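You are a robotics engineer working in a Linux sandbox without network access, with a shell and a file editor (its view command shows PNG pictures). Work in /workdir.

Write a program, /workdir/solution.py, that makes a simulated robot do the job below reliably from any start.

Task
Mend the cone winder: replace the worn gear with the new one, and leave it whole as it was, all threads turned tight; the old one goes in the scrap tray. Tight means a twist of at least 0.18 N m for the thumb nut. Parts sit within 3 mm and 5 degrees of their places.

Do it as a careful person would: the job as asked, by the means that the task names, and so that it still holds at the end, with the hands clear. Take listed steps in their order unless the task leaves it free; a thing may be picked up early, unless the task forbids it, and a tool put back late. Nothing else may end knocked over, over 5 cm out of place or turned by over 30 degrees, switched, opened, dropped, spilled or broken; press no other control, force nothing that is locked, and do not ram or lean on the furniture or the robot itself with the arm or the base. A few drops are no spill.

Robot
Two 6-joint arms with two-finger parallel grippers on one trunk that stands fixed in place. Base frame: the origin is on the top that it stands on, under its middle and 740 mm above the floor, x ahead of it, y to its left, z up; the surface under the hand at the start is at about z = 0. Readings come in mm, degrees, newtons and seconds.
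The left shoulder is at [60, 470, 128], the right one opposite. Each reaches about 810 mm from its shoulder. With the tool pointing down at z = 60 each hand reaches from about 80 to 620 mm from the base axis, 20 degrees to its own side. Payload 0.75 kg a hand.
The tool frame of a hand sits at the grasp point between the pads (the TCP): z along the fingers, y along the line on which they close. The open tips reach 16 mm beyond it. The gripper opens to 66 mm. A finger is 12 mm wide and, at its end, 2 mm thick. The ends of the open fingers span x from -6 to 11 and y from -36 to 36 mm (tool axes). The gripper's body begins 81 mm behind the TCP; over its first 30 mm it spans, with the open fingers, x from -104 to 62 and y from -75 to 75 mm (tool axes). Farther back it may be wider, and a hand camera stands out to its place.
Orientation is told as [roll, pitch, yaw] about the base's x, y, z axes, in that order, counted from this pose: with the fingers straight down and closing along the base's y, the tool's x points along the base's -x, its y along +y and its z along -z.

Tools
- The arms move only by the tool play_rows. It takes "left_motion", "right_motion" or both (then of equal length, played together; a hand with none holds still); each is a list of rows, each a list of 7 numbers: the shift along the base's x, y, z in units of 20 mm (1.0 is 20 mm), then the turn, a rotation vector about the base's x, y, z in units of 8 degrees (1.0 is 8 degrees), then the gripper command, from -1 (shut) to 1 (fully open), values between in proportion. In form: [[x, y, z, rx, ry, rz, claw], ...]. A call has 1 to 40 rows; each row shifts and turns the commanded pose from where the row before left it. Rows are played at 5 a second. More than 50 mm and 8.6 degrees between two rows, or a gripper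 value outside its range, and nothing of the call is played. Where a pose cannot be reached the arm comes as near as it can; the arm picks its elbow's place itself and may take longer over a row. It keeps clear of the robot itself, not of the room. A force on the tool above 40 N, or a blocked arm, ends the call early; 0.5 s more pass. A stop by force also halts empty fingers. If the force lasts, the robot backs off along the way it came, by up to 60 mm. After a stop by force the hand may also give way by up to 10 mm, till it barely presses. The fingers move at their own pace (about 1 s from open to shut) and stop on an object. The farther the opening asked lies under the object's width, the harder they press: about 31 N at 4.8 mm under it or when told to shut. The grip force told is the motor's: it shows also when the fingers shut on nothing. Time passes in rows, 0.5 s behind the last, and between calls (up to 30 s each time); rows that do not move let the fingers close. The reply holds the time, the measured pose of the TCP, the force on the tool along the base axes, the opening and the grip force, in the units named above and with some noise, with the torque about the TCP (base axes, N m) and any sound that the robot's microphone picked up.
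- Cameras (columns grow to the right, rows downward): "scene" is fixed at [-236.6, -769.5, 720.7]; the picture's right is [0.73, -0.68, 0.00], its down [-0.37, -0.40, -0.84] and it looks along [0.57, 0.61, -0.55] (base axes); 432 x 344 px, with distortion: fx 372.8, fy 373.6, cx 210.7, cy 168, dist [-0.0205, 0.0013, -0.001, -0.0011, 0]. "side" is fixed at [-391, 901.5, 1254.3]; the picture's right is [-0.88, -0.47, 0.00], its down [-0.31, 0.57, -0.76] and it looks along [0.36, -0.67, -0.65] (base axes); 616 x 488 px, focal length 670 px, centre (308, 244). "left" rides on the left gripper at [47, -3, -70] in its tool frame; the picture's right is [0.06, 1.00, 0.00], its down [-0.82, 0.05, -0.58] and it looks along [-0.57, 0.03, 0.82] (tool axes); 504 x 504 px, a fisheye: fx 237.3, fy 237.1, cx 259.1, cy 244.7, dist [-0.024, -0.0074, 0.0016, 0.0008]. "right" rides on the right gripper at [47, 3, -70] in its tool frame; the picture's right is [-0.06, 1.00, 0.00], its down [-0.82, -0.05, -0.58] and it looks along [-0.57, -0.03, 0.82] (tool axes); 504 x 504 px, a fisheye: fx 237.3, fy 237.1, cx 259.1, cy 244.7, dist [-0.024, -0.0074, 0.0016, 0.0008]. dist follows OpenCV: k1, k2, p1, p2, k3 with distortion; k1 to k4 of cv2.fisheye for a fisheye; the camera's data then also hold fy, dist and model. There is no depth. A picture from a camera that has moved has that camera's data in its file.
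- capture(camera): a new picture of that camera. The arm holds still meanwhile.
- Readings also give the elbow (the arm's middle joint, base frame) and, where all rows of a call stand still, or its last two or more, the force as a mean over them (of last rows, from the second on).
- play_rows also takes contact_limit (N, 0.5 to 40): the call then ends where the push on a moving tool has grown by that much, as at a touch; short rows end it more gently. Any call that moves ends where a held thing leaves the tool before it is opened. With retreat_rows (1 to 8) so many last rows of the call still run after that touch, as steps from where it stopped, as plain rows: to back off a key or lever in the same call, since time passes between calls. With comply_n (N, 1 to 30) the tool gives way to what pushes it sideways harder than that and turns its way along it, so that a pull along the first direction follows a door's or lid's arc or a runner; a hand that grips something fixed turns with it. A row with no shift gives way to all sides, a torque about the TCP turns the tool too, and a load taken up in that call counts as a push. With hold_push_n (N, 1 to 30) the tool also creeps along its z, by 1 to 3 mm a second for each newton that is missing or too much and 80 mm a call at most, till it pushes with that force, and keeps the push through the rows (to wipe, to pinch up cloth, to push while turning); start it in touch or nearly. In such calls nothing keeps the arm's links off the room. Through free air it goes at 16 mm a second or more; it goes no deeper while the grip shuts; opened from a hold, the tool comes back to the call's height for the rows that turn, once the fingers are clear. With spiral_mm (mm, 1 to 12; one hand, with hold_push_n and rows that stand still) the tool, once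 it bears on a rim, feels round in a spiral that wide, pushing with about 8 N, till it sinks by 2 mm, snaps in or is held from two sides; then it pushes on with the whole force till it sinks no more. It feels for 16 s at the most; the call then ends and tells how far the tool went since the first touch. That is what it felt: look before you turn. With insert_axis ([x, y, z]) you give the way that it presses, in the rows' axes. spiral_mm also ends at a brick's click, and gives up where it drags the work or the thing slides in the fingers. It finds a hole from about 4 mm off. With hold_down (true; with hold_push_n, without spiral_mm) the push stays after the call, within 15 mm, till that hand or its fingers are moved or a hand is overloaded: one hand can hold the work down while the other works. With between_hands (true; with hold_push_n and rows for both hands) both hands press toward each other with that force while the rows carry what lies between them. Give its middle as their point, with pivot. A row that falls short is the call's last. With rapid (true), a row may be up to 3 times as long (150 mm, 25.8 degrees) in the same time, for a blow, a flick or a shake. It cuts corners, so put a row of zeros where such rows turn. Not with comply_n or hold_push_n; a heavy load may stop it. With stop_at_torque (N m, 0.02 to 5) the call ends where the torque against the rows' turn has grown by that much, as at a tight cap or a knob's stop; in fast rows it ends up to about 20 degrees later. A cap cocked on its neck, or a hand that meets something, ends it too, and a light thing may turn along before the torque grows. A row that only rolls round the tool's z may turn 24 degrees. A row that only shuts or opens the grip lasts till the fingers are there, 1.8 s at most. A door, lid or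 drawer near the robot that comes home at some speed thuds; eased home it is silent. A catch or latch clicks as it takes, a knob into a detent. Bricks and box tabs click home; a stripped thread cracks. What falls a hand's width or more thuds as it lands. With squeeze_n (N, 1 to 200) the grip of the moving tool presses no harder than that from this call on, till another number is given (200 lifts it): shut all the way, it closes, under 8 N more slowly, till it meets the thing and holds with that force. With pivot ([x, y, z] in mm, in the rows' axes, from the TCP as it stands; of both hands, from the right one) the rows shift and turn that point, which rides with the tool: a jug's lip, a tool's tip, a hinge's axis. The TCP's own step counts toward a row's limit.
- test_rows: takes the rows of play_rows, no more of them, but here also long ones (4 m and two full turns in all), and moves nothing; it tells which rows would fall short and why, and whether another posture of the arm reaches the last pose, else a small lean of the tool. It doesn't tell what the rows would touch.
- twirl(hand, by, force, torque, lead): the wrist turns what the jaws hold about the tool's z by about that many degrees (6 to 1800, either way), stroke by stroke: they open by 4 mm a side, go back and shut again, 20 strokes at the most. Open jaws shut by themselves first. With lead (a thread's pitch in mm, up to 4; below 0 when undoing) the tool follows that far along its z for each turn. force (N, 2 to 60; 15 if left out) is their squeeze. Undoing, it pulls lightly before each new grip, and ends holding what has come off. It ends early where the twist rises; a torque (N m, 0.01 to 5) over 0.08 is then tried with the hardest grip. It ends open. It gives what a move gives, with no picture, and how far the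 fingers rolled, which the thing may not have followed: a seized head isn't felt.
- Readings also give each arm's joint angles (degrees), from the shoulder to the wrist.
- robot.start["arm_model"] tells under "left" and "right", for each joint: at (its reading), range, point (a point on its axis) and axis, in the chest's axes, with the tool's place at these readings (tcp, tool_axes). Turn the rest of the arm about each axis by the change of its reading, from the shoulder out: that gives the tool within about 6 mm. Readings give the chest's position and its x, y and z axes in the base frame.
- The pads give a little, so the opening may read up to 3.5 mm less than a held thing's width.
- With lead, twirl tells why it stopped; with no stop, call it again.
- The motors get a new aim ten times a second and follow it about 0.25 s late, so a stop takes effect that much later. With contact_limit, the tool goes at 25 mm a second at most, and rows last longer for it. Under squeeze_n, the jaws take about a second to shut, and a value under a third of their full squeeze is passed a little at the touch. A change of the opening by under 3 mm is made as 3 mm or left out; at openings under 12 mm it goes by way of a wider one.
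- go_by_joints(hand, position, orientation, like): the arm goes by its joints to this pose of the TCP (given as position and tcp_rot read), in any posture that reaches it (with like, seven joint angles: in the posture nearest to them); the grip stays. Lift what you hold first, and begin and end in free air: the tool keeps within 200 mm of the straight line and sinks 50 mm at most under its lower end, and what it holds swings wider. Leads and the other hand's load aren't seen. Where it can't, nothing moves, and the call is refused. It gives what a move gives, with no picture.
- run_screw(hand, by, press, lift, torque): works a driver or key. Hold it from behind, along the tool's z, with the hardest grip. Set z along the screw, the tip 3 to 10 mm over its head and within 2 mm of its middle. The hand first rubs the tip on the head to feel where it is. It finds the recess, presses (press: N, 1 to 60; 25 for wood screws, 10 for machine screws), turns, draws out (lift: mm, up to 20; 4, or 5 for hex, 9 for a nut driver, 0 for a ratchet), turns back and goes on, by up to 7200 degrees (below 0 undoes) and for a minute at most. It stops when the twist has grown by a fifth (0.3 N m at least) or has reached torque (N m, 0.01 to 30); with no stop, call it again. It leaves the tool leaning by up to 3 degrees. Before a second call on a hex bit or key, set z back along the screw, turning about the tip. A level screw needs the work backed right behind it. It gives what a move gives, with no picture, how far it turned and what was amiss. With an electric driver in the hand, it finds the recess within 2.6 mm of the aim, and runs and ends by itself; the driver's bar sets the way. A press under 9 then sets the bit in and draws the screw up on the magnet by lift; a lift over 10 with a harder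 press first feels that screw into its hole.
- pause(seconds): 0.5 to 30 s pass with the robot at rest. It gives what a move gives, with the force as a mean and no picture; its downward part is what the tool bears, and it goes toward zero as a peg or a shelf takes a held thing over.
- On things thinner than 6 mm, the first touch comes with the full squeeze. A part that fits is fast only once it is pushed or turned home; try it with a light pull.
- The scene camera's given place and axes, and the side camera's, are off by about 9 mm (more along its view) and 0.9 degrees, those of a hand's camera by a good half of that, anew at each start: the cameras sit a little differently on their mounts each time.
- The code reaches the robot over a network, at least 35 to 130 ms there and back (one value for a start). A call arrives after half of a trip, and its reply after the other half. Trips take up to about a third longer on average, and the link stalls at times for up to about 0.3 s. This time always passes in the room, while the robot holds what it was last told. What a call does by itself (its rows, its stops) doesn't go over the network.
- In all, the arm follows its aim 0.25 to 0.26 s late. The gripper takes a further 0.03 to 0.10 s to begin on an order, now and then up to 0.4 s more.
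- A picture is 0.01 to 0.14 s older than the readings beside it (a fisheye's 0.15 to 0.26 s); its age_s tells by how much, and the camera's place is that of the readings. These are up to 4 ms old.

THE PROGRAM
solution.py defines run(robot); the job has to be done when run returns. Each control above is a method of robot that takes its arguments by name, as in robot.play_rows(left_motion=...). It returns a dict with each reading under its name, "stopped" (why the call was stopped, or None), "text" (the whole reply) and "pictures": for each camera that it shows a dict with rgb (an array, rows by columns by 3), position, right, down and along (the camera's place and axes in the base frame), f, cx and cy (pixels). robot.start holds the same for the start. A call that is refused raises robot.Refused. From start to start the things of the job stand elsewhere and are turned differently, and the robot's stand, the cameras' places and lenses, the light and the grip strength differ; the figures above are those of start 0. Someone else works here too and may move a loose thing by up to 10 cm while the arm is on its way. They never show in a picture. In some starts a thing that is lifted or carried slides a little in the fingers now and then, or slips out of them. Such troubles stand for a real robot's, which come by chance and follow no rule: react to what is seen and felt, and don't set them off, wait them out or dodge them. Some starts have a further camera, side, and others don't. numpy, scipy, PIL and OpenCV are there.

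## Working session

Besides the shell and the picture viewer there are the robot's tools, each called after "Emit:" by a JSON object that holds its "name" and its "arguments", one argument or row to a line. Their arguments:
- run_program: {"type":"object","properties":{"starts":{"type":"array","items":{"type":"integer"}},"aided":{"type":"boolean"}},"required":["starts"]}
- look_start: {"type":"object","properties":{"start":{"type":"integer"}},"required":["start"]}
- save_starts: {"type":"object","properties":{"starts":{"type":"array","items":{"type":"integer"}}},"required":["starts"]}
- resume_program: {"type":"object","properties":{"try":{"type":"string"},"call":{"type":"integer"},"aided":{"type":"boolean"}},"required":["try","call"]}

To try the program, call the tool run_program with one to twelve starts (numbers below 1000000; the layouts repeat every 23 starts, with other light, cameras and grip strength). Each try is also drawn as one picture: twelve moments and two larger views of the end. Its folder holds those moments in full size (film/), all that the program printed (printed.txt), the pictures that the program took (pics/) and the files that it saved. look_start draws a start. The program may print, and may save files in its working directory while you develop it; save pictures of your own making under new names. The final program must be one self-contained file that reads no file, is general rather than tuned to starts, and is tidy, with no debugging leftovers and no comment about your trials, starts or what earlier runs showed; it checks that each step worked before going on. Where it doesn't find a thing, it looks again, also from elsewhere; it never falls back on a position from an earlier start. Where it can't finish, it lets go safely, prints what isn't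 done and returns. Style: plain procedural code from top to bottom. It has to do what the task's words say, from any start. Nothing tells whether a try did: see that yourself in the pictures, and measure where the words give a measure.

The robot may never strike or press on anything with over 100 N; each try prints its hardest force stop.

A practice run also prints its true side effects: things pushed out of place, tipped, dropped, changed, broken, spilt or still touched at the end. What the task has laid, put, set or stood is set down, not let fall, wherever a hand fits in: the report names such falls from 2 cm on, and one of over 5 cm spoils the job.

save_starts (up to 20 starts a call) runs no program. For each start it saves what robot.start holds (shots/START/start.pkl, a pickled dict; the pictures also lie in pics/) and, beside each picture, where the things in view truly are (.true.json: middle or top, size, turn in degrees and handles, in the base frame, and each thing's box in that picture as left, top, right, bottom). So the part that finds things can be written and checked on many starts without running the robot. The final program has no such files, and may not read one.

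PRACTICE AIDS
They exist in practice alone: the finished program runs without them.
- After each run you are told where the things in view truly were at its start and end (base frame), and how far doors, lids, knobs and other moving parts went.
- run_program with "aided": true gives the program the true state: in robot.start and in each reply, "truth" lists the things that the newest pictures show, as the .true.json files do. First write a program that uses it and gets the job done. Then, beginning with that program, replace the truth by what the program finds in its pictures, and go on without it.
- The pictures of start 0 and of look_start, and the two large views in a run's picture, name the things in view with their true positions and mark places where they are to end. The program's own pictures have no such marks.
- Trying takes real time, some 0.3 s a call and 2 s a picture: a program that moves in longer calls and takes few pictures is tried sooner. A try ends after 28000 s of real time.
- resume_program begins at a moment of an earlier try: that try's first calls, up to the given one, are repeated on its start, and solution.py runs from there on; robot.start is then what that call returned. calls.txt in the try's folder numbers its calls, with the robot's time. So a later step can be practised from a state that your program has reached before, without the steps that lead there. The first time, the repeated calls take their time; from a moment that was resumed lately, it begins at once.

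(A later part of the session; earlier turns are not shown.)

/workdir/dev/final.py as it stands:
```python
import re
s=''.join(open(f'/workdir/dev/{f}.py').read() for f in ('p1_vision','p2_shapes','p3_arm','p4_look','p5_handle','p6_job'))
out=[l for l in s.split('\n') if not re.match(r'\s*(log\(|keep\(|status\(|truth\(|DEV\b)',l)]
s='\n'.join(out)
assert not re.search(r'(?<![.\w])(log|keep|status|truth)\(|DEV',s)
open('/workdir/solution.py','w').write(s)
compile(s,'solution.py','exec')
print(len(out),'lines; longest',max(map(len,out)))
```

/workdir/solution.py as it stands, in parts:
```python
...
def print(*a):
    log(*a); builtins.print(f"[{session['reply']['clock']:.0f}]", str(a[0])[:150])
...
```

Emit:
{"name": "run_program", "arguments": {
  "starts": [672,673,674,675,676,677,678,679,680,681,682,683]
}}

```text
start 672: the program ran to its end; ended at 1014 s after 588 calls; force stops 0; side effects: none; picture: runs/076_start672/film.png
truly, at the start (base frame, mm): drive gear middle [255.0, 82.0, 58.0], turned -90.0 degrees; spindle gear middle [255.0, -40.0, 58.0], turned -90.0 degrees; new gear middle [240.0, -200.0, 23.0], turned -90.0 degrees; bridge plate middle [255.0, 30.0, 62.0], turned -90.0 degrees; thumb nut middle [255.0, 10.0, 75.0], turned -90.0 degrees; winding head middle [255.0, -40.0, 104.0], turned -90.0 degrees; winder crank middle [255.0, 99.0, 96.0], turned -90.0 degrees; worn gear middle [255.0, 10.0, 44.0], turned -84.0 degrees; scrap tray top [270.0, -340.0, 15.0], turned -90.0 degrees; cone winder base middle [255.0, 30.0, 44.0], turned -90.0 degrees; cone winder project board middle [320.0, -70.0, 6.0], turned -90.0 degrees; scrap tray middle [270.0, -340.0, 22.0], turned -90.0 degrees; blue t-shirt middle [422.0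, 421.0, 34.0], its own corners (two of the hem, then the upper outer ends) [[422.0, 352.0, 2.0], [422.0, 409.0, 1.0], [516.0, 450.0, 1.0], [340.0, 362.0, 5.0]], the middle of its top edge [427.0, 512.0, 2.0], 21% lying open; cone winder leaflet middle [577.0, -378.0, 133.0], turned -89.0 degrees; paper tape roll middle [650.0, 220.0, 8.0], turned -90.0 degrees; ribbon reel middle [640.0, 315.0, 11.0], turned -20.0 degrees
truly, at the end (base frame, mm): drive gear middle [255.0, 82.0, 58.0], turned -90.0 degrees; spindle gear middle [255.0, -40.0, 58.0], turned -90.0 degrees; new gear middle [255.0, 10.0, 44.0], turned -91.0 degrees; bridge plate middle [255.0, 30.0, 62.0], turned -90.0 degrees; thumb nut middle [255.0, 10.0, 75.0], turned 13.0 degrees; winding head middle [255.0, -40.0, 103.0], turned -92.0 degrees; winder crank middle [255.0, 99.0, 96.0], turned -90.0 degrees; worn gear middle [270.0, -340.0, 27.0], turned -84.0 degrees; scrap tray top [270.0, -340.0, 15.0], turned -90.0 degrees; scrap tray middle [270.0, -340.0, 22.0], turned -90.0 degrees; cone winder project board middle [320.0, -70.0, 6.0], turned -90.0 degrees; cone winder base middle [255.0, 30.0, 44.0], turned -90.0 degrees; blue t-shirt middle [422.0, 421.0, 34.0], its own corners (two of the hem, then the upper outer ends) [[422.0, 352.0, 2.0], [422.0, 409.0, 1.0], [516.0, 450.0, 1.0], [340.0, 362.0, 5.0]], the middle of its top edge [427.0, 512.0, 2.0], 21% lying open; cone winder leaflet middle [577.0, -378.0, 133.0], turned -89.0 degrees; ribbon reel middle [640.0, 315.0, 11.0], turned -20.0 degrees; paper tape roll middle [650.0, 220.0, 8.0], turned -90.0 degrees
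[1014] The cone winder is mended, and the worn gear is in the scrap tray.

start 673: the program ran to its end; ended at 1061 s after 596 calls; force stops 0; side effects: none; picture: runs/076_start673/film.png
truly, at the start (base frame, mm): drive gear middle [255.0, 82.0, 58.0], turned -90.0 degrees; spindle gear middle [255.0, -40.0, 58.0], turned -90.0 degrees; new gear middle [174.0, -173.0, 22.0], turned -114.0 degrees; bridge plate middle [255.0, 30.0, 62.0], turned -90.0 degrees; thumb nut middle [255.0, 10.0, 75.0], turned -90.0 degrees; winding head middle [255.0, -40.0, 104.0], turned -90.0 degrees; winder crank middle [255.0, 99.0, 96.0], turned -90.0 degrees; worn gear middle [255.0, 10.0, 44.0], turned -84.0 degrees; scrap tray top [304.0, -251.0, 15.0], turned 172.0 degrees; cone winder base middle [255.0, 30.0, 44.0], turned -90.0 degrees; scrap tray middle [304.0, -251.0, 22.0], turned 172.0 degrees; cone winder project board middle [320.0, -70.0, 6.0], turned -90.0 degrees; cone winder leaflet middle [581.0, -390.0, 133.0], turned -92.0 degrees; blue t-shirt middle [422.0, 421.0, 34.0], its own corners (two of the hem, then the upper outer ends) [[422.0, 352.0, 2.0], [422.0, 409.0, 1.0], [516.0, 450.0, 1.0], [340.0, 362.0, 5.0]], the middle of its top edge [427.0, 512.0, 2.0], 21% lying open
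truly, at the end (base frame, mm): drive gear middle [255.0, 83.0, 58.0], turned -90.0 degrees; spindle gear middle [254.0, -39.0, 58.0], turned -93.0 degrees; new gear middle [254.0, 11.0, 44.0], turned 170.0 degrees; bridge plate middle [255.0, 30.0, 62.0], turned -90.0 degrees; thumb nut middle [254.0, 11.0, 75.0], turned -119.0 degrees; winding head middle [254.0, -39.0, 103.0], turned -91.0 degrees; winder crank middle [255.0, 100.0, 96.0], turned -91.0 degrees; worn gear middle [304.0, -251.0, 27.0], turned -88.0 degrees; scrap tray top [304.0, -251.0, 15.0], turned 172.0 degrees; scrap tray middle [304.0, -251.0, 22.0], turned 172.0 degrees; cone winder project board middle [320.0, -70.0, 6.0], turned -90.0 degrees; cone winder base middle [254.0, 31.0, 44.0], turned -90.0 degrees; blue t-shirt middle [422.0, 421.0, 34.0], its own corners (two of the hem, then the upper outer ends) [[422.0, 352.0, 2.0], [422.0, 409.0, 1.0], [516.0, 450.0, 1.0], [340.0, 362.0, 5.0]], the middle of its top edge [427.0, 512.0, 2.0], 21% lying open; cone winder leaflet middle [581.0, -390.0, 133.0], turned -92.0 degrees; ribbon reel middle [640.0, 315.0, 11.0], turned -20.0 degrees; paper tape roll middle [650.0, 220.0, 8.0], turned -90.0 degrees
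[1061] The cone winder is mended, and the worn gear is in the scrap tray.

start 674: the program ran to its end; ended at 995 s after 588 calls; force stops 0; side effects: none; picture: runs/076_start674/film.png
truly, at the start (base frame, mm): drive gear middle [255.0, 82.0, 58.0], turned -90.0 degrees; spindle gear middle [255.0, -40.0, 58.0], turned -90.0 degrees; new gear middle [168.0, -217.0, 20.0], turned -3.0 degrees; bridge plate middle [255.0, 30.0, 62.0], turned -90.0 degrees; thumb nut middle [255.0, 10.0, 75.0], turned -90.0 degrees; winding head middle [255.0, -40.0, 104.0], turned -90.0 degrees; winder crank middle [255.0, 99.0, 96.0], turned -90.0 degrees; worn gear middle [255.0, 10.0, 44.0], turned -84.0 degrees; scrap tray top [304.0, -225.0, 15.0], turned -173.0 degrees; scrap tray middle [304.0, -225.0, 22.0], turned -173.0 degrees; cone winder base middle [255.0, 30.0, 44.0], turned -90.0 degrees; cone winder project board middle [320.0, -70.0, 6.0], turned -90.0 degrees; cone winder leaflet middle [578.0, -417.0, 133.0], turned -90.0 degrees; blue t-shirt middle [422.0, 421.0, 34.0], its own corners (two of the hem, then the upper outer ends) [[422.0, 352.0, 2.0], [422.0, 409.0, 1.0], [516.0, 450.0, 1.0], [340.0, 362.0, 5.0]], the middle of its top edge [427.0, 512.0, 2.0], 21% lying open; paper tape roll middle [650.0, 220.0, 8.0], turned -90.0 degrees; ribbon reel middle [640.0, 315.0, 11.0], turned -20.0 degrees
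truly, at the end (base frame, mm): drive gear middle [255.0, 81.0, 58.0], turned -90.0 degrees; spindle gear middle [255.0, -41.0, 58.0], turned -90.0 degrees; new gear middle [255.0, 10.0, 44.0], turned -77.0 degrees; bridge plate middle [255.0, 30.0, 62.0], turned -90.0 degrees; thumb nut middle [255.0, 9.0, 75.0], turned -75.0 degrees; winding head middle [255.0, -40.0, 103.0], turned -90.0 degrees; winder crank middle [255.0, 98.0, 96.0], turned -90.0 degrees; worn gear middle [304.0, -226.0, 27.0], turned -85.0 degrees; scrap tray top [304.0, -225.0, 15.0], turned -173.0 degrees; scrap tray middle [304.0, -225.0, 22.0], turned -173.0 degrees; cone winder project board middle [320.0, -70.0, 6.0], turned -90.0 degrees; cone winder base middle [255.0, 29.0, 44.0], turned -90.0 degrees; blue t-shirt middle [422.0, 421.0, 34.0], its own corners (two of the hem, then the upper outer ends) [[422.0, 352.0, 2.0], [422.0, 409.0, 1.0], [516.0, 450.0, 1.0], [340.0, 362.0, 5.0]], the middle of its top edge [427.0, 512.0, 2.0], 21% lying open; cone winder leaflet middle [578.0, -417.0, 133.0], turned -90.0 degrees
[593] Mishap: the nut is not where it was
[995] The cone winder is mended, and the worn gear is in the scrap tray.

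start 675: the program ran to its end; ended at 1070 s after 625 calls; force stops 0; side effects: none; picture: runs/076_start675/film.png
truly, at the start (base frame, mm): drive gear middle [255.0, 82.0, 58.0], turned -90.0 degrees; spindle gear middle [255.0, -40.0, 58.0], turned -90.0 degrees; new gear middle [171.0, -212.0, 21.0], turned 118.0 degrees; bridge plate middle [255.0, 30.0, 62.0], turned -90.0 degrees; thumb nut middle [255.0, 10.0, 75.0], turned -90.0 degrees; winding head middle [255.0, -40.0, 104.0], turned -90.0 degrees; winder crank middle [255.0, 99.0, 96.0], turned -90.0 degrees; worn gear middle [255.0, 10.0, 44.0], turned -84.0 degrees; scrap tray top [270.0, -340.0, 15.0], turned -90.0 degrees; cone winder base middle [255.0, 30.0, 44.0], turned -90.0 degrees; scrap tray middle [270.0, -340.0, 22.0], turned -90.0 degrees; cone winder project board middle [320.0, -70.0, 6.0], turned -90.0 degrees; cone winder leaflet middle [589.0, -390.0, 133.0], turned -90.0 degrees; blue t-shirt middle [422.0, 421.0, 34.0], its own corners (two of the hem, then the upper outer ends) [[422.0, 352.0, 2.0], [422.0, 409.0, 1.0], [516.0, 450.0, 1.0], [340.0, 362.0, 5.0]], the middle of its top edge [427.0, 512.0, 2.0], 21% lying open; paper tape roll middle [650.0, 220.0, 8.0], turned -90.0 degrees; ribbon reel middle [640.0, 315.0, 11.0], turned -20.0 degrees
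truly, at the end (base frame, mm): drive gear middle [254.0, 83.0, 58.0], turned -91.0 degrees; spindle gear middle [254.0, -39.0, 58.0], turned -91.0 degrees; new gear middle [254.0, 11.0, 44.0], turned 43.0 degrees; bridge plate middle [254.0, 31.0, 62.0], turned -90.0 degrees; thumb nut middle [254.0, 11.0, 75.0], turned -145.0 degrees; winding head middle [254.0, -39.0, 103.0], turned -90.0 degrees; winder crank middle [254.0, 100.0, 96.0], turned -90.0 degrees; worn gear middle [273.0, -340.0, 27.0], turned -84.0 degrees; scrap tray top [270.0, -340.0, 15.0], turned -90.0 degrees; scrap tray middle [270.0, -340.0, 22.0], turned -90.0 degrees; cone winder project board middle [320.0, -70.0, 6.0], turned -90.0 degrees; cone winder base middle [254.0, 31.0, 44.0], turned -90.0 degrees; blue t-shirt middle [422.0, 421.0, 34.0], its own corners (two of the hem, then the upper outer ends) [[422.0, 352.0, 2.0], [422.0, 409.0, 1.0], [516.0, 450.0, 1.0], [340.0, 362.0, 5.0]], the middle of its top edge [427.0, 512.0, 2.0], 21% lying open; cone winder leaflet middle [589.0, -390.0, 133.0], turned -90.0 degrees; paper tape roll middle [650.0, 220.0, 8.0], turned -90.0 degrees; yarn cake middle [630.0, 430.0, 30.0], turned -70.0 degrees
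[209] Mishap: the left arm was stopped on its way (stopped in row 26 (left hand): the held thing left the tool; the commanded pose is now the measured one)
[1070] The cone winder is mended, and the worn gear is in the scrap tray.

start 676: the program ran to its end; ended at 1008 s after 599 calls; force stops 0; side effects: none; picture: runs/076_start676/film.png
truly, at the start (base frame, mm): drive gear middle [205.0, 132.0, 58.0], turned -90.0 degrees; spindle gear middle [205.0, 10.0, 58.0], turned -90.0 degrees; new gear middle [138.0, -124.0, 23.0], turned 19.0 degrees; bridge plate middle [205.0, 80.0, 62.0], turned -90.0 degrees; thumb nut middle [205.0, 60.0, 75.0], turned -90.0 degrees; winding head middle [205.0, 10.0, 104.0], turned -90.0 degrees; winder crank middle [205.0, 149.0, 96.0], turned -90.0 degrees; worn gear middle [205.0, 60.0, 44.0], turned -84.0 degrees; scrap tray top [220.0, -290.0, 15.0], turned -90.0 degrees; cone winder project board middle [270.0, -20.0, 6.0], turned -90.0 degrees; cone winder base middle [205.0, 80.0, 44.0], turned -90.0 degrees; scrap tray middle [220.0, -290.0, 22.0], turned -90.0 degrees; cone winder leaflet middle [531.0, -393.0, 133.0], turned -89.0 degrees; blue t-shirt middle [372.0, 471.0, 34.0], its own corners (two of the hem, then the upper outer ends) [[372.0, 402.0, 2.0], [372.0, 459.0, 1.0], [466.0, 500.0, 1.0], [290.0, 412.0, 5.0]], the middle of its top edge [377.0, 562.0, 2.0], 21% lying open; paper tape roll middle [600.0, 270.0, 8.0], turned -90.0 degrees; ribbon reel middle [590.0, 365.0, 11.0], turned -20.0 degrees
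truly, at the end (base frame, mm): drive gear middle [205.0, 132.0, 58.0], turned -91.0 degrees; spindle gear middle [205.0, 10.0, 58.0], turned -90.0 degrees; new gear middle [205.0, 59.0, 44.0], turned 19.0 degrees; bridge plate middle [206.0, 79.0, 62.0], turned -90.0 degrees; thumb nut middle [205.0, 59.0, 75.0], turned -146.0 degrees; winding head middle [205.0, 10.0, 103.0], turned -90.0 degrees; winder crank middle [205.0, 149.0, 96.0], turned -90.0 degrees; worn gear middle [218.0, -290.0, 27.0], turned -86.0 degrees; scrap tray top [220.0, -290.0, 15.0], turned -90.0 degrees; scrap tray middle [220.0, -290.0, 22.0], turned -90.0 degrees; cone winder project board middle [270.0, -20.0, 6.0], turned -90.0 degrees; cone winder base middle [205.0, 79.0, 44.0], turned -90.0 degrees; blue t-shirt middle [372.0, 471.0, 34.0], its own corners (two of the hem, then the upper outer ends) [[372.0, 402.0, 2.0], [372.0, 459.0, 1.0], [466.0, 500.0, 1.0], [290.0, 412.0, 5.0]], the middle of its top edge [377.0, 562.0, 2.0], 21% lying open; cone winder leaflet middle [531.0, -393.0, 133.0], turned -89.0 degrees; ribbon reel middle [590.0, 365.0, 11.0], turned -20.0 degrees; paper tape roll middle [600.0, 270.0, 8.0], turned -90.0 degrees
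[1008] The cone winder is mended, and the worn gear is in the scrap tray.

start 677: the program ran to its end; ended at 1022 s after 581 calls; force stops 0; side effects: none; picture: runs/076_start677/film.png
truly, at the start (base frame, mm): drive gear middle [255.0, 82.0, 58.0], turned -90.0 degrees; spindle gear middle [255.0, -40.0, 58.0], turned -90.0 degrees; new gear middle [145.0, -168.0, 12.0], turned -125.0 degrees; bridge plate middle [255.0, 30.0, 62.0], turned -90.0 degrees; thumb nut middle [255.0, 10.0, 75.0], turned -90.0 degrees; winding head middle [255.0, -40.0, 104.0], turned -90.0 degrees; winder crank middle [255.0, 99.0, 96.0], turned -90.0 degrees; worn gear middle [255.0, 10.0, 44.0], turned -84.0 degrees; scrap tray top [270.0, -340.0, 15.0], turned -90.0 degrees; cone winder base middle [255.0, 30.0, 44.0], turned -90.0 degrees; cone winder project board middle [320.0, -70.0, 6.0], turned -90.0 degrees; scrap tray middle [270.0, -340.0, 22.0], turned -90.0 degrees; cone winder leaflet middle [585.0, -390.0, 133.0], turned -90.0 degrees; blue t-shirt middle [422.0, 421.0, 34.0], its own corners (two of the hem, then the upper outer ends) [[422.0, 352.0, 2.0], [422.0, 409.0, 1.0], [516.0, 450.0, 1.0], [340.0, 362.0, 5.0]], the middle of its top edge [427.0, 512.0, 2.0], 21% lying open; paper tape roll middle [650.0, 220.0, 8.0], turned -90.0 degrees; ribbon reel middle [640.0, 315.0, 11.0], turned -20.0 degrees
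truly, at the end (base frame, mm): drive gear middle [254.0, 83.0, 58.0], turned -91.0 degrees; spindle gear middle [253.0, -39.0, 58.0], turned -93.0 degrees; new gear middle [254.0, 11.0, 44.0], turned -125.0 degrees; bridge plate middle [254.0, 31.0, 62.0], turned -90.0 degrees; thumb nut middle [254.0, 12.0, 75.0], turned 17.0 degrees; winding head middle [253.0, -39.0, 103.0], turned -91.0 degrees; winder crank middle [253.0, 100.0, 96.0], turned -87.0 degrees; worn gear middle [270.0, -340.0, 27.0], turned -87.0 degrees; scrap tray top [270.0, -339.0, 15.0], turned -90.0 degrees; scrap tray middle [270.0, -339.0, 22.0], turned -90.0 degrees; cone winder project board middle [320.0, -69.0, 6.0], turned -90.0 degrees; cone winder base middle [254.0, 32.0, 44.0], turned -90.0 degrees; blue t-shirt middle [422.0, 421.0, 34.0], its own corners (two of the hem, then the upper outer ends) [[422.0, 352.0, 2.0], [422.0, 409.0, 1.0], [516.0, 450.0, 1.0], [340.0, 362.0, 5.0]], the middle of its top edge [427.0, 512.0, 2.0], 21% lying open; cone winder leaflet middle [585.0, -390.0, 133.0], turned -90.0 degrees; ribbon reel middle [640.0, 315.0, 11.0], turned -20.0 degrees; paper tape roll middle [650.0, 220.0, 8.0], turned -90.0 degrees
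[1022] The cone winder is mended, and the worn gear is in the scrap tray.

start 678: the program ran to its end; ended at 990 s after 586 calls; force stops 0; side effects: none; picture: runs/076_start678/film.png
truly, at the start (base frame, mm): drive gear middle [255.0, 82.0, 58.0], turned -90.0 degrees; spindle gear middle [255.0, -40.0, 58.0], turned -90.0 degrees; new gear middle [155.0, -245.0, 18.0], turned -80.0 degrees; bridge plate middle [255.0, 30.0, 62.0], turned -90.0 degrees; thumb nut middle [255.0, 10.0, 75.0], turned -90.0 degrees; winding head middle [255.0, -40.0, 104.0], turned -90.0 degrees; winder crank middle [255.0, 99.0, 96.0], turned -90.0 degrees; worn gear middle [255.0, 10.0, 44.0], turned -84.0 degrees; scrap tray top [270.0, -340.0, 15.0], turned -90.0 degrees; cone winder base middle [255.0, 30.0, 44.0], turned -90.0 degrees; cone winder project board middle [320.0, -70.0, 6.0], turned -90.0 degrees; scrap tray middle [270.0, -340.0, 22.0], turned -90.0 degrees; cone winder leaflet middle [577.0, -378.0, 133.0], turned -89.0 degrees; blue t-shirt middle [422.0, 421.0, 34.0], its own corners (two of the hem, then the upper outer ends) [[422.0, 352.0, 2.0], [422.0, 409.0, 1.0], [516.0, 450.0, 1.0], [340.0, 362.0, 5.0]], the middle of its top edge [427.0, 512.0, 2.0], 21% lying open; paper tape roll middle [650.0, 220.0, 8.0], turned -90.0 degrees; ribbon reel middle [640.0, 315.0, 11.0], turned -20.0 degrees
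truly, at the end (base frame, mm): drive gear middle [255.0, 82.0, 58.0], turned -91.0 degrees; spindle gear middle [255.0, -39.0, 58.0], turned -90.0 degrees; new gear middle [254.0, 10.0, 44.0], turned -154.0 degrees; bridge plate middle [254.0, 31.0, 62.0], turned -90.0 degrees; thumb nut middle [255.0, 10.0, 75.0], turned -64.0 degrees; winding head middle [255.0, -40.0, 104.0], turned -91.0 degrees; winder crank middle [255.0, 99.0, 96.0], turned -90.0 degrees; worn gear middle [269.0, -339.0, 27.0], turned -84.0 degrees; scrap tray top [270.0, -340.0, 15.0], turned -90.0 degrees; scrap tray middle [270.0, -340.0, 22.0], turned -90.0 degrees; cone winder project board middle [320.0, -70.0, 6.0], turned -90.0 degrees; cone winder base middle [255.0, 30.0, 44.0], turned -90.0 degrees; blue t-shirt middle [422.0, 421.0, 34.0], its own corners (two of the hem, then the upper outer ends) [[422.0, 352.0, 2.0], [422.0, 409.0, 1.0], [516.0, 450.0, 1.0], [340.0, 362.0, 5.0]], the middle of its top edge [427.0, 512.0, 2.0], 21% lying open; cone winder leaflet middle [577.0, -378.0, 133.0], turned -89.0 degrees; ribbon reel middle [640.0, 315.0, 11.0], turned -20.0 degrees; paper tape roll middle [650.0, 220.0, 8.0], turned -90.0 degrees
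[990] The cone winder is mended, and the worn gear is in the scrap tray.

start 679: the program ran to its end; ended at 985 s after 597 calls; force stops 0; side effects: none; picture: runs/076_start679/film.png
truly, at the start (base frame, mm): drive gear middle [255.0, 82.0, 58.0], turned -90.0 degrees; spindle gear middle [255.0, -40.0, 58.0], turned -90.0 degrees; new gear middle [210.0, -172.0, 23.0], turned -22.0 degrees; bridge plate middle [255.0, 30.0, 62.0], turned -90.0 degrees; thumb nut middle [255.0, 10.0, 75.0], turned -90.0 degrees; winding head middle [255.0, -40.0, 104.0], turned -90.0 degrees; winder crank middle [255.0, 99.0, 96.0], turned -90.0 degrees; worn gear middle [255.0, 10.0, 44.0], turned -84.0 degrees; scrap tray top [270.0, -340.0, 15.0], turned -90.0 degrees; cone winder base middle [255.0, 30.0, 44.0], turned -90.0 degrees; cone winder project board middle [320.0, -70.0, 6.0], turned -90.0 degrees; scrap tray middle [270.0, -340.0, 22.0], turned -90.0 degrees; cone winder leaflet middle [575.0, -397.0, 133.0], turned -89.0 degrees; blue t-shirt middle [422.0, 421.0, 34.0], its own corners (two of the hem, then the upper outer ends) [[422.0, 352.0, 2.0], [422.0, 409.0, 1.0], [516.0, 450.0, 1.0], [340.0, 362.0, 5.0]], the middle of its top edge [427.0, 512.0, 2.0], 21% lying open
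truly, at the end (base frame, mm): drive gear middle [254.0, 82.0, 58.0], turned -90.0 degrees; spindle gear middle [253.0, -40.0, 58.0], turned -91.0 degrees; new gear middle [254.0, 11.0, 44.0], turned -21.0 degrees; bridge plate middle [255.0, 30.0, 62.0], turned -90.0 degrees; thumb nut middle [254.0, 11.0, 75.0], turned 16.0 degrees; winding head middle [253.0, -39.0, 103.0], turned -91.0 degrees; winder crank middle [254.0, 99.0, 96.0], turned -90.0 degrees; worn gear middle [270.0, -339.0, 27.0], turned -86.0 degrees; scrap tray top [270.0, -340.0, 15.0], turned -90.0 degrees; scrap tray middle [270.0, -340.0, 22.0], turned -90.0 degrees; cone winder project board middle [320.0, -70.0, 6.0], turned -90.0 degrees; cone winder base middle [254.0, 31.0, 44.0], turned -90.0 degrees; blue t-shirt middle [422.0, 421.0, 34.0], its own corners (two of the hem, then the upper outer ends) [[422.0, 352.0, 2.0], [422.0, 409.0, 1.0], [516.0, 450.0, 1.0], [340.0, 362.0, 5.0]], the middle of its top edge [427.0, 512.0, 2.0], 21% lying open; cone winder leaflet middle [575.0, -397.0, 133.0], turned -89.0 degrees; ribbon reel middle [640.0, 315.0, 11.0], turned -20.0 degrees; paper tape roll middle [650.0, 220.0, 8.0], turned -90.0 degrees
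[985] The cone winder is mended, and the worn gear is in the scrap tray.

start 680: the program ran to its end; ended at 1026 s after 632 calls; force stops 0; side effects: none; picture: runs/076_start680/film.png
truly, at the start (base frame, mm): drive gear middle [205.0, 132.0, 58.0], turned -90.0 degrees; spindle gear middle [205.0, 10.0, 58.0], turned -90.0 degrees; new gear middle [168.0, -166.0, 23.0], turned -54.0 degrees; bridge plate middle [205.0, 80.0, 62.0], turned -90.0 degrees; thumb nut middle [205.0, 60.0, 75.0], turned -90.0 degrees; winding head middle [205.0, 10.0, 104.0], turned -90.0 degrees; winder crank middle [205.0, 149.0, 96.0], turned -90.0 degrees; worn gear middle [205.0, 60.0, 44.0], turned -84.0 degrees; scrap tray top [220.0, -290.0, 15.0], turned -90.0 degrees; cone winder base middle [205.0, 80.0, 44.0], turned -90.0 degrees; cone winder project board middle [270.0, -20.0, 6.0], turned -90.0 degrees; scrap tray middle [220.0, -290.0, 22.0], turned -90.0 degrees; cone winder leaflet middle [531.0, -382.0, 133.0], turned -90.0 degrees; paper tape roll middle [600.0, 270.0, 8.0], turned -90.0 degrees; blue t-shirt middle [372.0, 471.0, 34.0], its own corners (two of the hem, then the upper outer ends) [[372.0, 402.0, 2.0], [372.0, 459.0, 1.0], [466.0, 500.0, 1.0], [290.0, 412.0, 5.0]], the middle of its top edge [377.0, 562.0, 2.0], 21% lying open; ribbon reel middle [590.0, 365.0, 11.0], turned -20.0 degrees
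truly, at the end (base frame, mm): drive gear middle [204.0, 133.0, 58.0], turned -90.0 degrees; spindle gear middle [204.0, 11.0, 58.0], turned -92.0 degrees; new gear middle [204.0, 61.0, 44.0], turned -56.0 degrees; bridge plate middle [204.0, 81.0, 62.0], turned -90.0 degrees; thumb nut middle [204.0, 61.0, 75.0], turned -66.0 degrees; winding head middle [204.0, 11.0, 103.0], turned -94.0 degrees; winder crank middle [204.0, 150.0, 96.0], turned -90.0 degrees; worn gear middle [218.0, -288.0, 27.0], turned -90.0 degrees; scrap tray top [220.0, -289.0, 15.0], turned -90.0 degrees; scrap tray middle [220.0, -289.0, 22.0], turned -90.0 degrees; cone winder project board middle [270.0, -19.0, 6.0], turned -90.0 degrees; cone winder base middle [204.0, 81.0, 44.0], turned -90.0 degrees; blue t-shirt middle [372.0, 471.0, 34.0], its own corners (two of the hem, then the upper outer ends) [[372.0, 402.0, 2.0], [372.0, 459.0, 1.0], [466.0, 500.0, 1.0], [290.0, 412.0, 5.0]], the middle of its top edge [377.0, 562.0, 2.0], 21% lying open; cone winder leaflet middle [531.0, -382.0, 133.0], turned -90.0 degrees; ribbon reel middle [590.0, 365.0, 11.0], turned -20.0 degrees; paper tape roll middle [600.0, 270.0, 8.0], turned -90.0 degrees
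[603] Mishap: the bridge does not go down
[1026] The cone winder is mended, and the worn gear is in the scrap tray.

start 681: the program ran to its end; ended at 968 s after 601 calls; force stops 0; side effects: none; picture: runs/076_start681/film.png
truly, at the start (base frame, mm): drive gear middle [255.0, 82.0, 58.0], turned -90.0 degrees; spindle gear middle [255.0, -40.0, 58.0], turned -90.0 degrees; new gear middle [175.0, -182.0, 22.0], turned 102.0 degrees; bridge plate middle [255.0, 30.0, 62.0], turned -90.0 degrees; thumb nut middle [255.0, 10.0, 75.0], turned -90.0 degrees; winding head middle [255.0, -40.0, 104.0], turned -90.0 degrees; winder crank middle [255.0, 99.0, 96.0], turned -90.0 degrees; worn gear middle [255.0, 10.0, 44.0], turned -84.0 degrees; scrap tray top [270.0, -340.0, 15.0], turned -90.0 degrees; cone winder base middle [255.0, 30.0, 44.0], turned -90.0 degrees; cone winder project board middle [320.0, -70.0, 6.0], turned -90.0 degrees; scrap tray middle [270.0, -340.0, 22.0], turned -90.0 degrees; cone winder leaflet middle [585.0, -379.0, 133.0], turned -89.0 degrees; paper tape roll middle [650.0, 220.0, 8.0], turned -90.0 degrees; blue t-shirt middle [422.0, 421.0, 34.0], its own corners (two of the hem, then the upper outer ends) [[422.0, 352.0, 2.0], [422.0, 409.0, 1.0], [516.0, 450.0, 1.0], [340.0, 362.0, 5.0]], the middle of its top edge [427.0, 512.0, 2.0], 21% lying open; ribbon reel middle [640.0, 315.0, 11.0], turned -20.0 degrees
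truly, at the end (base frame, mm): drive gear middle [255.0, 82.0, 58.0], turned -90.0 degrees; spindle gear middle [255.0, -40.0, 58.0], turned -89.0 degrees; new gear middle [255.0, 10.0, 44.0], turned 30.0 degrees; bridge plate middle [254.0, 30.0, 62.0], turned -90.0 degrees; thumb nut middle [255.0, 10.0, 75.0], turned -55.0 degrees; winding head middle [255.0, -40.0, 103.0], turned -92.0 degrees; winder crank middle [255.0, 99.0, 96.0], turned -90.0 degrees; worn gear middle [272.0, -340.0, 27.0], turned -85.0 degrees; scrap tray top [270.0, -340.0, 15.0], turned -90.0 degrees; scrap tray middle [270.0, -340.0, 22.0], turned -90.0 degrees; cone winder project board middle [320.0, -70.0, 6.0], turned -90.0 degrees; cone winder base middle [255.0, 30.0, 44.0], turned -90.0 degrees; blue t-shirt middle [422.0, 421.0, 34.0], its own corners (two of the hem, then the upper outer ends) [[422.0, 352.0, 2.0], [422.0, 409.0, 1.0], [516.0, 450.0, 1.0], [340.0, 362.0, 5.0]], the middle of its top edge [427.0, 512.0, 2.0], 21% lying open; cone winder leaflet middle [585.0, -379.0, 133.0], turned -89.0 degrees; ribbon reel middle [640.0, 315.0, 11.0], turned -20.0 degrees; paper tape roll middle [650.0, 220.0, 8.0], turned -90.0 degrees
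[218] Mishap: the crank has turned in the fingers
[226] Mishap: the crank has turned in the fingers
[572] Mishap: the bridge does not go down
[968] The cone winder is mended, and the worn gear is in the scrap tray.

start 682: the program ran to its end; ended at 1005 s after 592 calls; force stops 0; side effects: none; picture: runs/076_start682/film.png
truly, at the start (base frame, mm): drive gear middle [255.0, 82.0, 58.0], turned -90.0 degrees; spindle gear middle [255.0, -40.0, 58.0], turned -90.0 degrees; new gear middle [221.0, -198.0, 23.0], turned 28.0 degrees; bridge plate middle [255.0, 30.0, 62.0], turned -90.0 degrees; thumb nut middle [255.0, 10.0, 75.0], turned -90.0 degrees; winding head middle [255.0, -40.0, 104.0], turned -90.0 degrees; winder crank middle [255.0, 99.0, 96.0], turned -90.0 degrees; worn gear middle [255.0, 10.0, 44.0], turned -84.0 degrees; scrap tray top [270.0, -340.0, 15.0], turned -90.0 degrees; cone winder base middle [255.0, 30.0, 44.0], turned -90.0 degrees; cone winder project board middle [320.0, -70.0, 6.0], turned -90.0 degrees; scrap tray middle [270.0, -340.0, 22.0], turned -90.0 degrees; cone winder leaflet middle [585.0, -415.0, 133.0], turned -91.0 degrees; blue t-shirt middle [422.0, 421.0, 34.0], its own corners (two of the hem, then the upper outer ends) [[422.0, 352.0, 2.0], [422.0, 409.0, 1.0], [516.0, 450.0, 1.0], [340.0, 362.0, 5.0]], the middle of its top edge [427.0, 512.0, 2.0], 21% lying open; paper tape roll middle [650.0, 220.0, 8.0], turned -90.0 degrees; ribbon reel middle [640.0, 315.0, 11.0], turned -20.0 degrees
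truly, at the end (base frame, mm): drive gear middle [254.0, 84.0, 58.0], turned -90.0 degrees; spindle gear middle [254.0, -38.0, 58.0], turned -91.0 degrees; new gear middle [254.0, 12.0, 44.0], turned 29.0 degrees; bridge plate middle [254.0, 31.0, 62.0], turned -90.0 degrees; thumb nut middle [254.0, 12.0, 75.0], turned 13.0 degrees; winding head middle [254.0, -38.0, 103.0], turned -92.0 degrees; winder crank middle [254.0, 101.0, 96.0], turned -90.0 degrees; worn gear middle [269.0, -340.0, 27.0], turned -85.0 degrees; scrap tray top [270.0, -339.0, 15.0], turned -90.0 degrees; scrap tray middle [270.0, -339.0, 22.0], turned -90.0 degrees; cone winder project board middle [320.0, -69.0, 6.0], turned -90.0 degrees; cone winder base middle [254.0, 32.0, 44.0], turned -90.0 degrees; blue t-shirt middle [422.0, 421.0, 34.0], its own corners (two of the hem, then the upper outer ends) [[422.0, 352.0, 2.0], [422.0, 409.0, 1.0], [516.0, 450.0, 1.0], [340.0, 362.0, 5.0]], the middle of its top edge [427.0, 512.0, 2.0], 21% lying open; cone winder leaflet middle [585.0, -415.0, 133.0], turned -91.0 degrees; ribbon reel middle [640.0, 315.0, 11.0], turned -20.0 degrees; paper tape roll middle [650.0, 220.0, 8.0], turned -90.0 degrees
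[1005] The cone winder is mended, and the worn gear is in the scrap tray.

start 683: the program ran to its end; ended at 1060 s after 606 calls; force stops 0; side effects: none; picture: runs/076_start683/film.png
truly, at the start (base frame, mm): drive gear middle [255.0, 82.0, 58.0], turned -90.0 degrees; spindle gear middle [255.0, -40.0, 58.0], turned -90.0 degrees; new gear middle [148.0, -218.0, 12.0], turned 83.0 degrees; bridge plate middle [255.0, 30.0, 62.0], turned -90.0 degrees; thumb nut middle [255.0, 10.0, 75.0], turned -90.0 degrees; winding head middle [255.0, -40.0, 104.0], turned -90.0 degrees; winder crank middle [255.0, 99.0, 96.0], turned -90.0 degrees; worn gear middle [255.0, 10.0, 44.0], turned -84.0 degrees; scrap tray top [286.0, -243.0, 15.0], turned -116.0 degrees; scrap tray middle [286.0, -243.0, 22.0], turned -116.0 degrees; cone winder project board middle [320.0, -70.0, 6.0], turned -90.0 degrees; cone winder base middle [255.0, 30.0, 44.0], turned -90.0 degrees; blue t-shirt middle [422.0, 421.0, 34.0], its own corners (two of the hem, then the upper outer ends) [[422.0, 352.0, 2.0], [422.0, 409.0, 1.0], [516.0, 450.0, 1.0], [340.0, 362.0, 5.0]], the middle of its top edge [427.0, 512.0, 2.0], 21% lying open; cone winder leaflet middle [582.0, -388.0, 133.0], turned -87.0 degrees; paper tape roll middle [650.0, 220.0, 8.0], turned -90.0 degrees; ribbon reel middle [640.0, 315.0, 11.0], turned -20.0 degrees
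truly, at the end (base frame, mm): drive gear middle [255.0, 83.0, 58.0], turned -91.0 degrees; spindle gear middle [255.0, -39.0, 58.0], turned -90.0 degrees; new gear middle [255.0, 11.0, 44.0], turned 80.0 degrees; bridge plate middle [255.0, 31.0, 62.0], turned -90.0 degrees; thumb nut middle [254.0, 11.0, 75.0], turned -138.0 degrees; winding head middle [255.0, -39.0, 103.0], turned -90.0 degrees; winder crank middle [255.0, 100.0, 96.0], turned -90.0 degrees; worn gear middle [285.0, -241.0, 27.0], turned -88.0 degrees; scrap tray top [286.0, -242.0, 15.0], turned -116.0 degrees; scrap tray middle [286.0, -242.0, 22.0], turned -116.0 degrees; cone winder project board middle [320.0, -69.0, 6.0], turned -90.0 degrees; cone winder base middle [255.0, 31.0, 44.0], turned -90.0 degrees; blue t-shirt middle [422.0, 421.0, 34.0], its own corners (two of the hem, then the upper outer ends) [[422.0, 352.0, 2.0], [422.0, 409.0, 1.0], [516.0, 450.0, 1.0], [340.0, 362.0, 5.0]], the middle of its top edge [427.0, 512.0, 2.0], 21% lying open; cone winder leaflet middle [582.0, -388.0, 133.0], turned -87.0 degrees; ribbon reel middle [640.0, 315.0, 11.0], turned -20.0 degrees; paper tape roll middle [650.0, 220.0, 8.0], turned -90.0 degrees
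[1060] The cone winder is mended, and the worn gear is in the scrap tray.
```

```bash
cd /workdir; for s in 680 681; do echo == $s; awk '/STEP 10/,/STATE 10/' runs/076_start$s/log.txt | grep -v "look \|route\|trim\|search" | cut -c1-170 | head -30; done
```

```text
== 680
[574] STEP 10 fit_loose bridge
[576] grip bridge 263 1.0 [ 0.01  0.01  0.   -0.01 -0.24 -0.05] 0
[585] grip bridge 238 0.89 [ 0.02 -0.    0.01 -0.02  0.02  0.01] 0
[591] grip bridge 256 0.94 [ 0.    0.01  0.02 -0.01 -0.02 -0.01] 0
[595] over bridge [-0.27 -0.44 23.6  -0.54  0.24  0.19]
[596] sunk bridge [-0.46  0.4  15.26  0.45  0.55  0.2 ] [-0.2  2.6 -1. ]
[598] caught bridge 5 0 8.3 [-1.1  4.4 11.6]
[599] caught bridge 5 3 8.2 [-3.8  8.9  4. ]
[600] caught bridge 5 -3 8.1 [ 1.4 -0.1  3.3]
[600] caught bridge 5 3 8.3 [-3.4  9.   6.1]
[601] caught bridge 5 -3 8.1 [0.5 1.5 3.3]
[603] in 8.2 left [ 0.32 25.57 83.27] [-0.92  1.07 89.83] F [-2.4, 6.1, 16.2] M [0.25, 0.12, -0.06] w 29.4 32.9 None []
[603] Mishap: the bridge does not go down
[608] grip bridge 220 0.89 [ 0.02  0.01 -1.85 -0.02  3.19  0.05] 3
[610] grip bridge 224 0.85 [-0.06  0.   -0.11 -0.01  0.2  -0.01] 3
[614] grip bridge 234 0.88 [ 0.02 -0.    0.   -0.02 -0.04  0.  ] 3
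[619] over bridge [ 0.41  0.07 23.23  0.01  0.13  0.15]
[620] sunk bridge [-0.62  0.28 15.05  0.91  0.44  0.07] [ 0.3  0.1 -1.3]
[623] in 0.0 left [ 0.13 24.2  75.12] [ 2.88 -2.04 90.11] F [-2.1, 2.2, 13.5] M [0.12, -0.1, 0.01] w 29.4 33.3 None []
[627] seated bridge 152 0.85 [ 0.08 -0.08  0.12 -0.16  0.1   0.09]
[627] STATE 10 627.4
== 681
[542] STEP 10 fit_loose bridge
[544] grip bridge 233 1.0 [ 0.    0.03  0.07 -0.04 -0.11  0.08] 0
[553] grip bridge 210 0.89 [-0.03 -0.   -0.01 -0.02  0.02  0.02] 0
[556] grip bridge 228 0.97 [ 0.07  0.01 -0.05 -0.02 -0.01 -0.01] 0
[565] over bridge [ 0.09 -0.6  23.22 -0.11 -0.26  0.09]
[566] sunk bridge [-0.4   0.09 15.19  0.71  0.1   0.1 ] [-0.6  0.9 -0.8]
[568] caught bridge 5 0 8.3 [-0.3  2.4 13.7]
[568] caught bridge 5 3 8.6 [-1.8  5.3  3. ]
[569] caught bridge 5 -3 8.4 [ 1.9 -3.6  1.3]
[570] caught bridge 5 3 8.3 [-2.8  7.   2.1]
[571] caught bridge 5 -3 8.2 [ 1.5 -3.   2.2]
[572] in 8.3 left [-0.6  25.85 83.84] [-1.11  0.06 90.06] F [-4.7, 9.5, 9.4] M [-0.14, -0.03, -0.05] w 29.5 32.7 None []
[572] Mishap: the bridge does not go down
[578] grip bridge 209 0.89 [ 0.11  0.04 -1.8  -0.01  3.49  0.06] 3
[580] grip bridge 199 0.86 [-0.02 -0.01 -0.05  0.    0.07  0.01] 4
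[586] grip bridge 209 0.89 [ 0.01  0.   -0.01  0.01  0.   -0.  ] 4
[593] over bridge [ 0.65 -0.35 24.06 -0.36 -0.3   0.46]
[594] sunk bridge [ 0.35  0.94 13.6   0.76  0.15  0.5 ] [-1.9  4.9 -2.4]
[597] in -0.3 left [-0.39 25.06 75.37] [ 2.61 -3.02 90.1 ] F [0.0, -0.5, 10.6] M [0.16, 0.26, 0.08] w 29.5 32.5 None []
[600] seated bridge 157 0.93 [-0.06 -0.06  0.26 -0.15  0.    0.17]
[600] STATE 10 600.2
```

```bash
cd /workdir; awk '/STEP 13/,/STATE 13/' runs/076_start677/log.txt | grep -v "look \|route\|search" | cut -c1-170 | head -24; echo; awk -F'[][]' '$2>=575 && $2<=612' runs/076_start674/log.txt | grep -v "look " | cut -c1-170 | head -16; for s in $(seq 672 683); do echo -n "$s: "; grep -c caught runs/076_start$s/log.txt; done | paste -s
```

```text
[928] STEP 13 press_on crank
[939] confirm crank 118 0.96 [ 22.13 208.4   17.3 ] [-27.59   0.74  50.22] [-2.39  0.33  0.34  0.65  0.7  -1.03]
[955] confirm crank 124 1.0 [ 22.17 208.54  17.62] [-26.93   0.35  50.58] [ 0.04  0.14  0.32  0.58  0.75 -0.24]
[958] confirm crank 117 0.92 [ 22.44 208.49  17.78] [-26.97   0.44  50.56] [ 0.26 -0.04  0.16 -0.15 -0.04  0.09]
[962] trim 1 [0.46 0.18 0.43] [ 0.25 -0.23 -0.37 -0.27]
[963] shut crank left [ 10.62 209.25  38.72] [-20.5    0.13 177.89] F [-0.1, 1.3, 0.3] M [0.01, -0.04, 0.01] w 25.2 32.9 None []
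[965] grip crank 110 0.85 [-0.65  0.14 -0.21 -0.11  0.23 -0.62] 15
[981] grip crank 83 0.67 [ 0.02  0.07 -0.1  -0.06 -0.31  0.06] 15
[988] trim 2 [1.   0.83 0.36] [ 0.28  1.41 -9.92 -0.35]
[988] grip crank 89 0.71 [-0.04 -0.01 -0.07 -0.06 -0.31 -0.08] 15
[994] trim 3 [0.25 0.13 0.28] [ 0.05  0.02 -2.77 -0.92]
[994] over crank [-0.05 -0.02 17.77 -0.26 -0.67  0.92]
[996] sunk crank [ 0.05  0.24 12.19  0.35 -0.48  0.87] [-0.3  0.5  0.3]
[998] press 6 0.8 left [-0.31 74.22 93.25] [ 10.77 -11.49  89.01] F [0.1, 1.1, 16.2] M [-0.03, -0.11, -0.02] w 24.8 32.9 None ['heard: snap']
[998] press 12 0.8 left [-0.21 74.03 93.33] [ 10.99 -11.58  88.91] F [-0.5, 4.4, 13.9] M [-0.05, -0.13, -0.04] w 24.8 32.6 None []
[1003] seated crank 98 0.85 [ 0.19 -0.06 -0.04  0.17  0.09  3.39]
[1003] STATE 13 1003.2

[577] in 0.2 left [-0.51 26.72 75.85] [ 0.45  0.21 90.24] F [0.6, 0.2, 6.5] M [0.27, 0.02, 0.07] w 29.4 31.5 None []
[581] seated bridge 143 0.84 [-0.1  -0.04  0.5  -0.03  0.02  0.17]
[581] STATE 10 580.9
[581] STEP 11 put_nut_on left
[583] route left [ -0.  27. 114.] [ 69. 245. 130.] 90 at 130 14
[586] confirm nut 92 0.94 [ 69.33 209.63  12.23] [ 0.39  0.31 57.3 ] [-0.03 -0.53  0.12 -0.31  0.31 -0.  ]
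[588] route left [ 70. 246. 130.] [ 73. 211.  87.] 15 at 130 14
[593] nudged nut 0 0.0 0 0.0 [ 0.  0.  0. -0.  0.  0.]
[593] confirm nut 0 0.0 [ 69.33 209.63  12.23] [ 0.39  0.31 57.3 ] [ 0.  0. -0. -0.  0. -0.]
[593] Mishap: the nut is not where it was
[599] route left [ 71. 209. 116.] [ 20. 230. 195.] 45 at 195 14
[604] route left [ 19. 230. 194.] [ 69. 245. 130.] 90 at 194 14
[608] search nut 0.87 [111.35 147.29  20.96] [0.06 0.59 0.81] 48 0.45 [111.8  147.15  19.81] [0.07 0.58 0.81]
[608] search nut 0.87 [111.35 147.29  22.45] [0.07 0.73 0.68] 47 0.44 [110.69 148.05  21.74] [0.07 0.73 0.68]
[608] search nut 0.87 [111.13 150.77  21.77] [-0.06  0.67  0.74] 60 0.53 [111.05 148.96  21.35] [-0.07  0.67  0.74]
[608] search nut 0.87 [111.13 150.77  22.45] [0.07 0.73 0.68] 47 0.42 [111.27 149.32  22.28] [0.07 0.73 0.68]
672: 0	673: 0	674: 0	675: 0	676: 0	677: 3	678: 0	679: 0	680: 5	681: 5	682: 0	683: 0
```

```bash
cd /workdir; python3 dev/final.py; sed -n 1,30p solution.py; python3 - <<'E'
import ast,re
s=open('/workdir/solution.py').read(); t=ast.parse(s)
names=[n.name for n in t.body if isinstance(n,(ast.FunctionDef,ast.ClassDef))]+[x.id for n in t.body if isinstance(n,ast.Assign) for tg in n.targets for x in ast.walk(tg) if isinstance(x,ast.Name)]
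print('unused top-level:',[n for n in names if len(re.findall(r'\b'+n+r'\b',s))<2])
for f in [n for n in ast.walk(t) if isinstance(n,ast.FunctionDef)]:
    st={x.id for x in ast.walk(f) if isinstance(x,ast.Name) and isinstance(x.ctx,ast.Store)}|{a.arg for a in f.args.args}
    ld={x.id for x in ast.walk(f) if isinstance(x,ast.Name) and isinstance(x.ctx,ast.Load)}
    u=[x for x in st-ld if x!='_']
    if u: print(f.name,u)
print([ (i+1,len(l)) for i,l in enumerate(s.split('\n')) if len(l)>126])
print(re.findall(r'(?i).*\b(?:trial|debug|todo|pickle|open\(|truth|aided|run \d|start \d).*',s))
E
grep -n "print(" solution.py
```

```text
2027 lines; longest 126
"""Mends the cone winder: takes off its head, crank, thumb nut and bridge, puts the worn gear in the scrap tray, fits
the new gear and builds the winder up again.

The arms' readings are off, so outlines of the known shapes are fitted to the hand cameras' pictures. That tells where
the hands truly are, where the parts lie and how they sit in the fingers. The steps are listed at the end of the file.
"""
import time
from collections import namedtuple

import cv2
import numpy as np
from scipy.spatial.transform import Rotation

# ---------------------------------------------------------------- poses (4 x 4, mm and degrees)

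Y, Z = np.eye(3)[1:]


def pose(shift=(0, 0, 0), turn=(0, 0, 0)):
    T = np.eye(4)
    T[:3, :3] = Rotation.from_rotvec(np.array(turn, float), degrees=True).as_matrix()
    T[:3, 3] = shift
    return T


def inv(T):
    return np.linalg.inv(T)


def apply(T, points):
unused top-level: ['run']
[]
[]
1353:        print(f"Looking from elsewhere, as {trouble}")
1983:            print(f"Mishap: {trouble}")
1994:                print(f"While letting go: {trouble}")
2024:            print(f"Stopped, as {trouble}. Not done: " + "; ".join(title for title, *_ in STEPS[number:]) + ".")
2026:    print("The cone winder is mended, and the worn gear is in the scrap tray.")
```

```bash
cd /workdir; cp solution.py dev/old/final_077.py; md5sum solution.py
```

```text
92ff71959febda0f786c93be109ab5ce  solution.py
```

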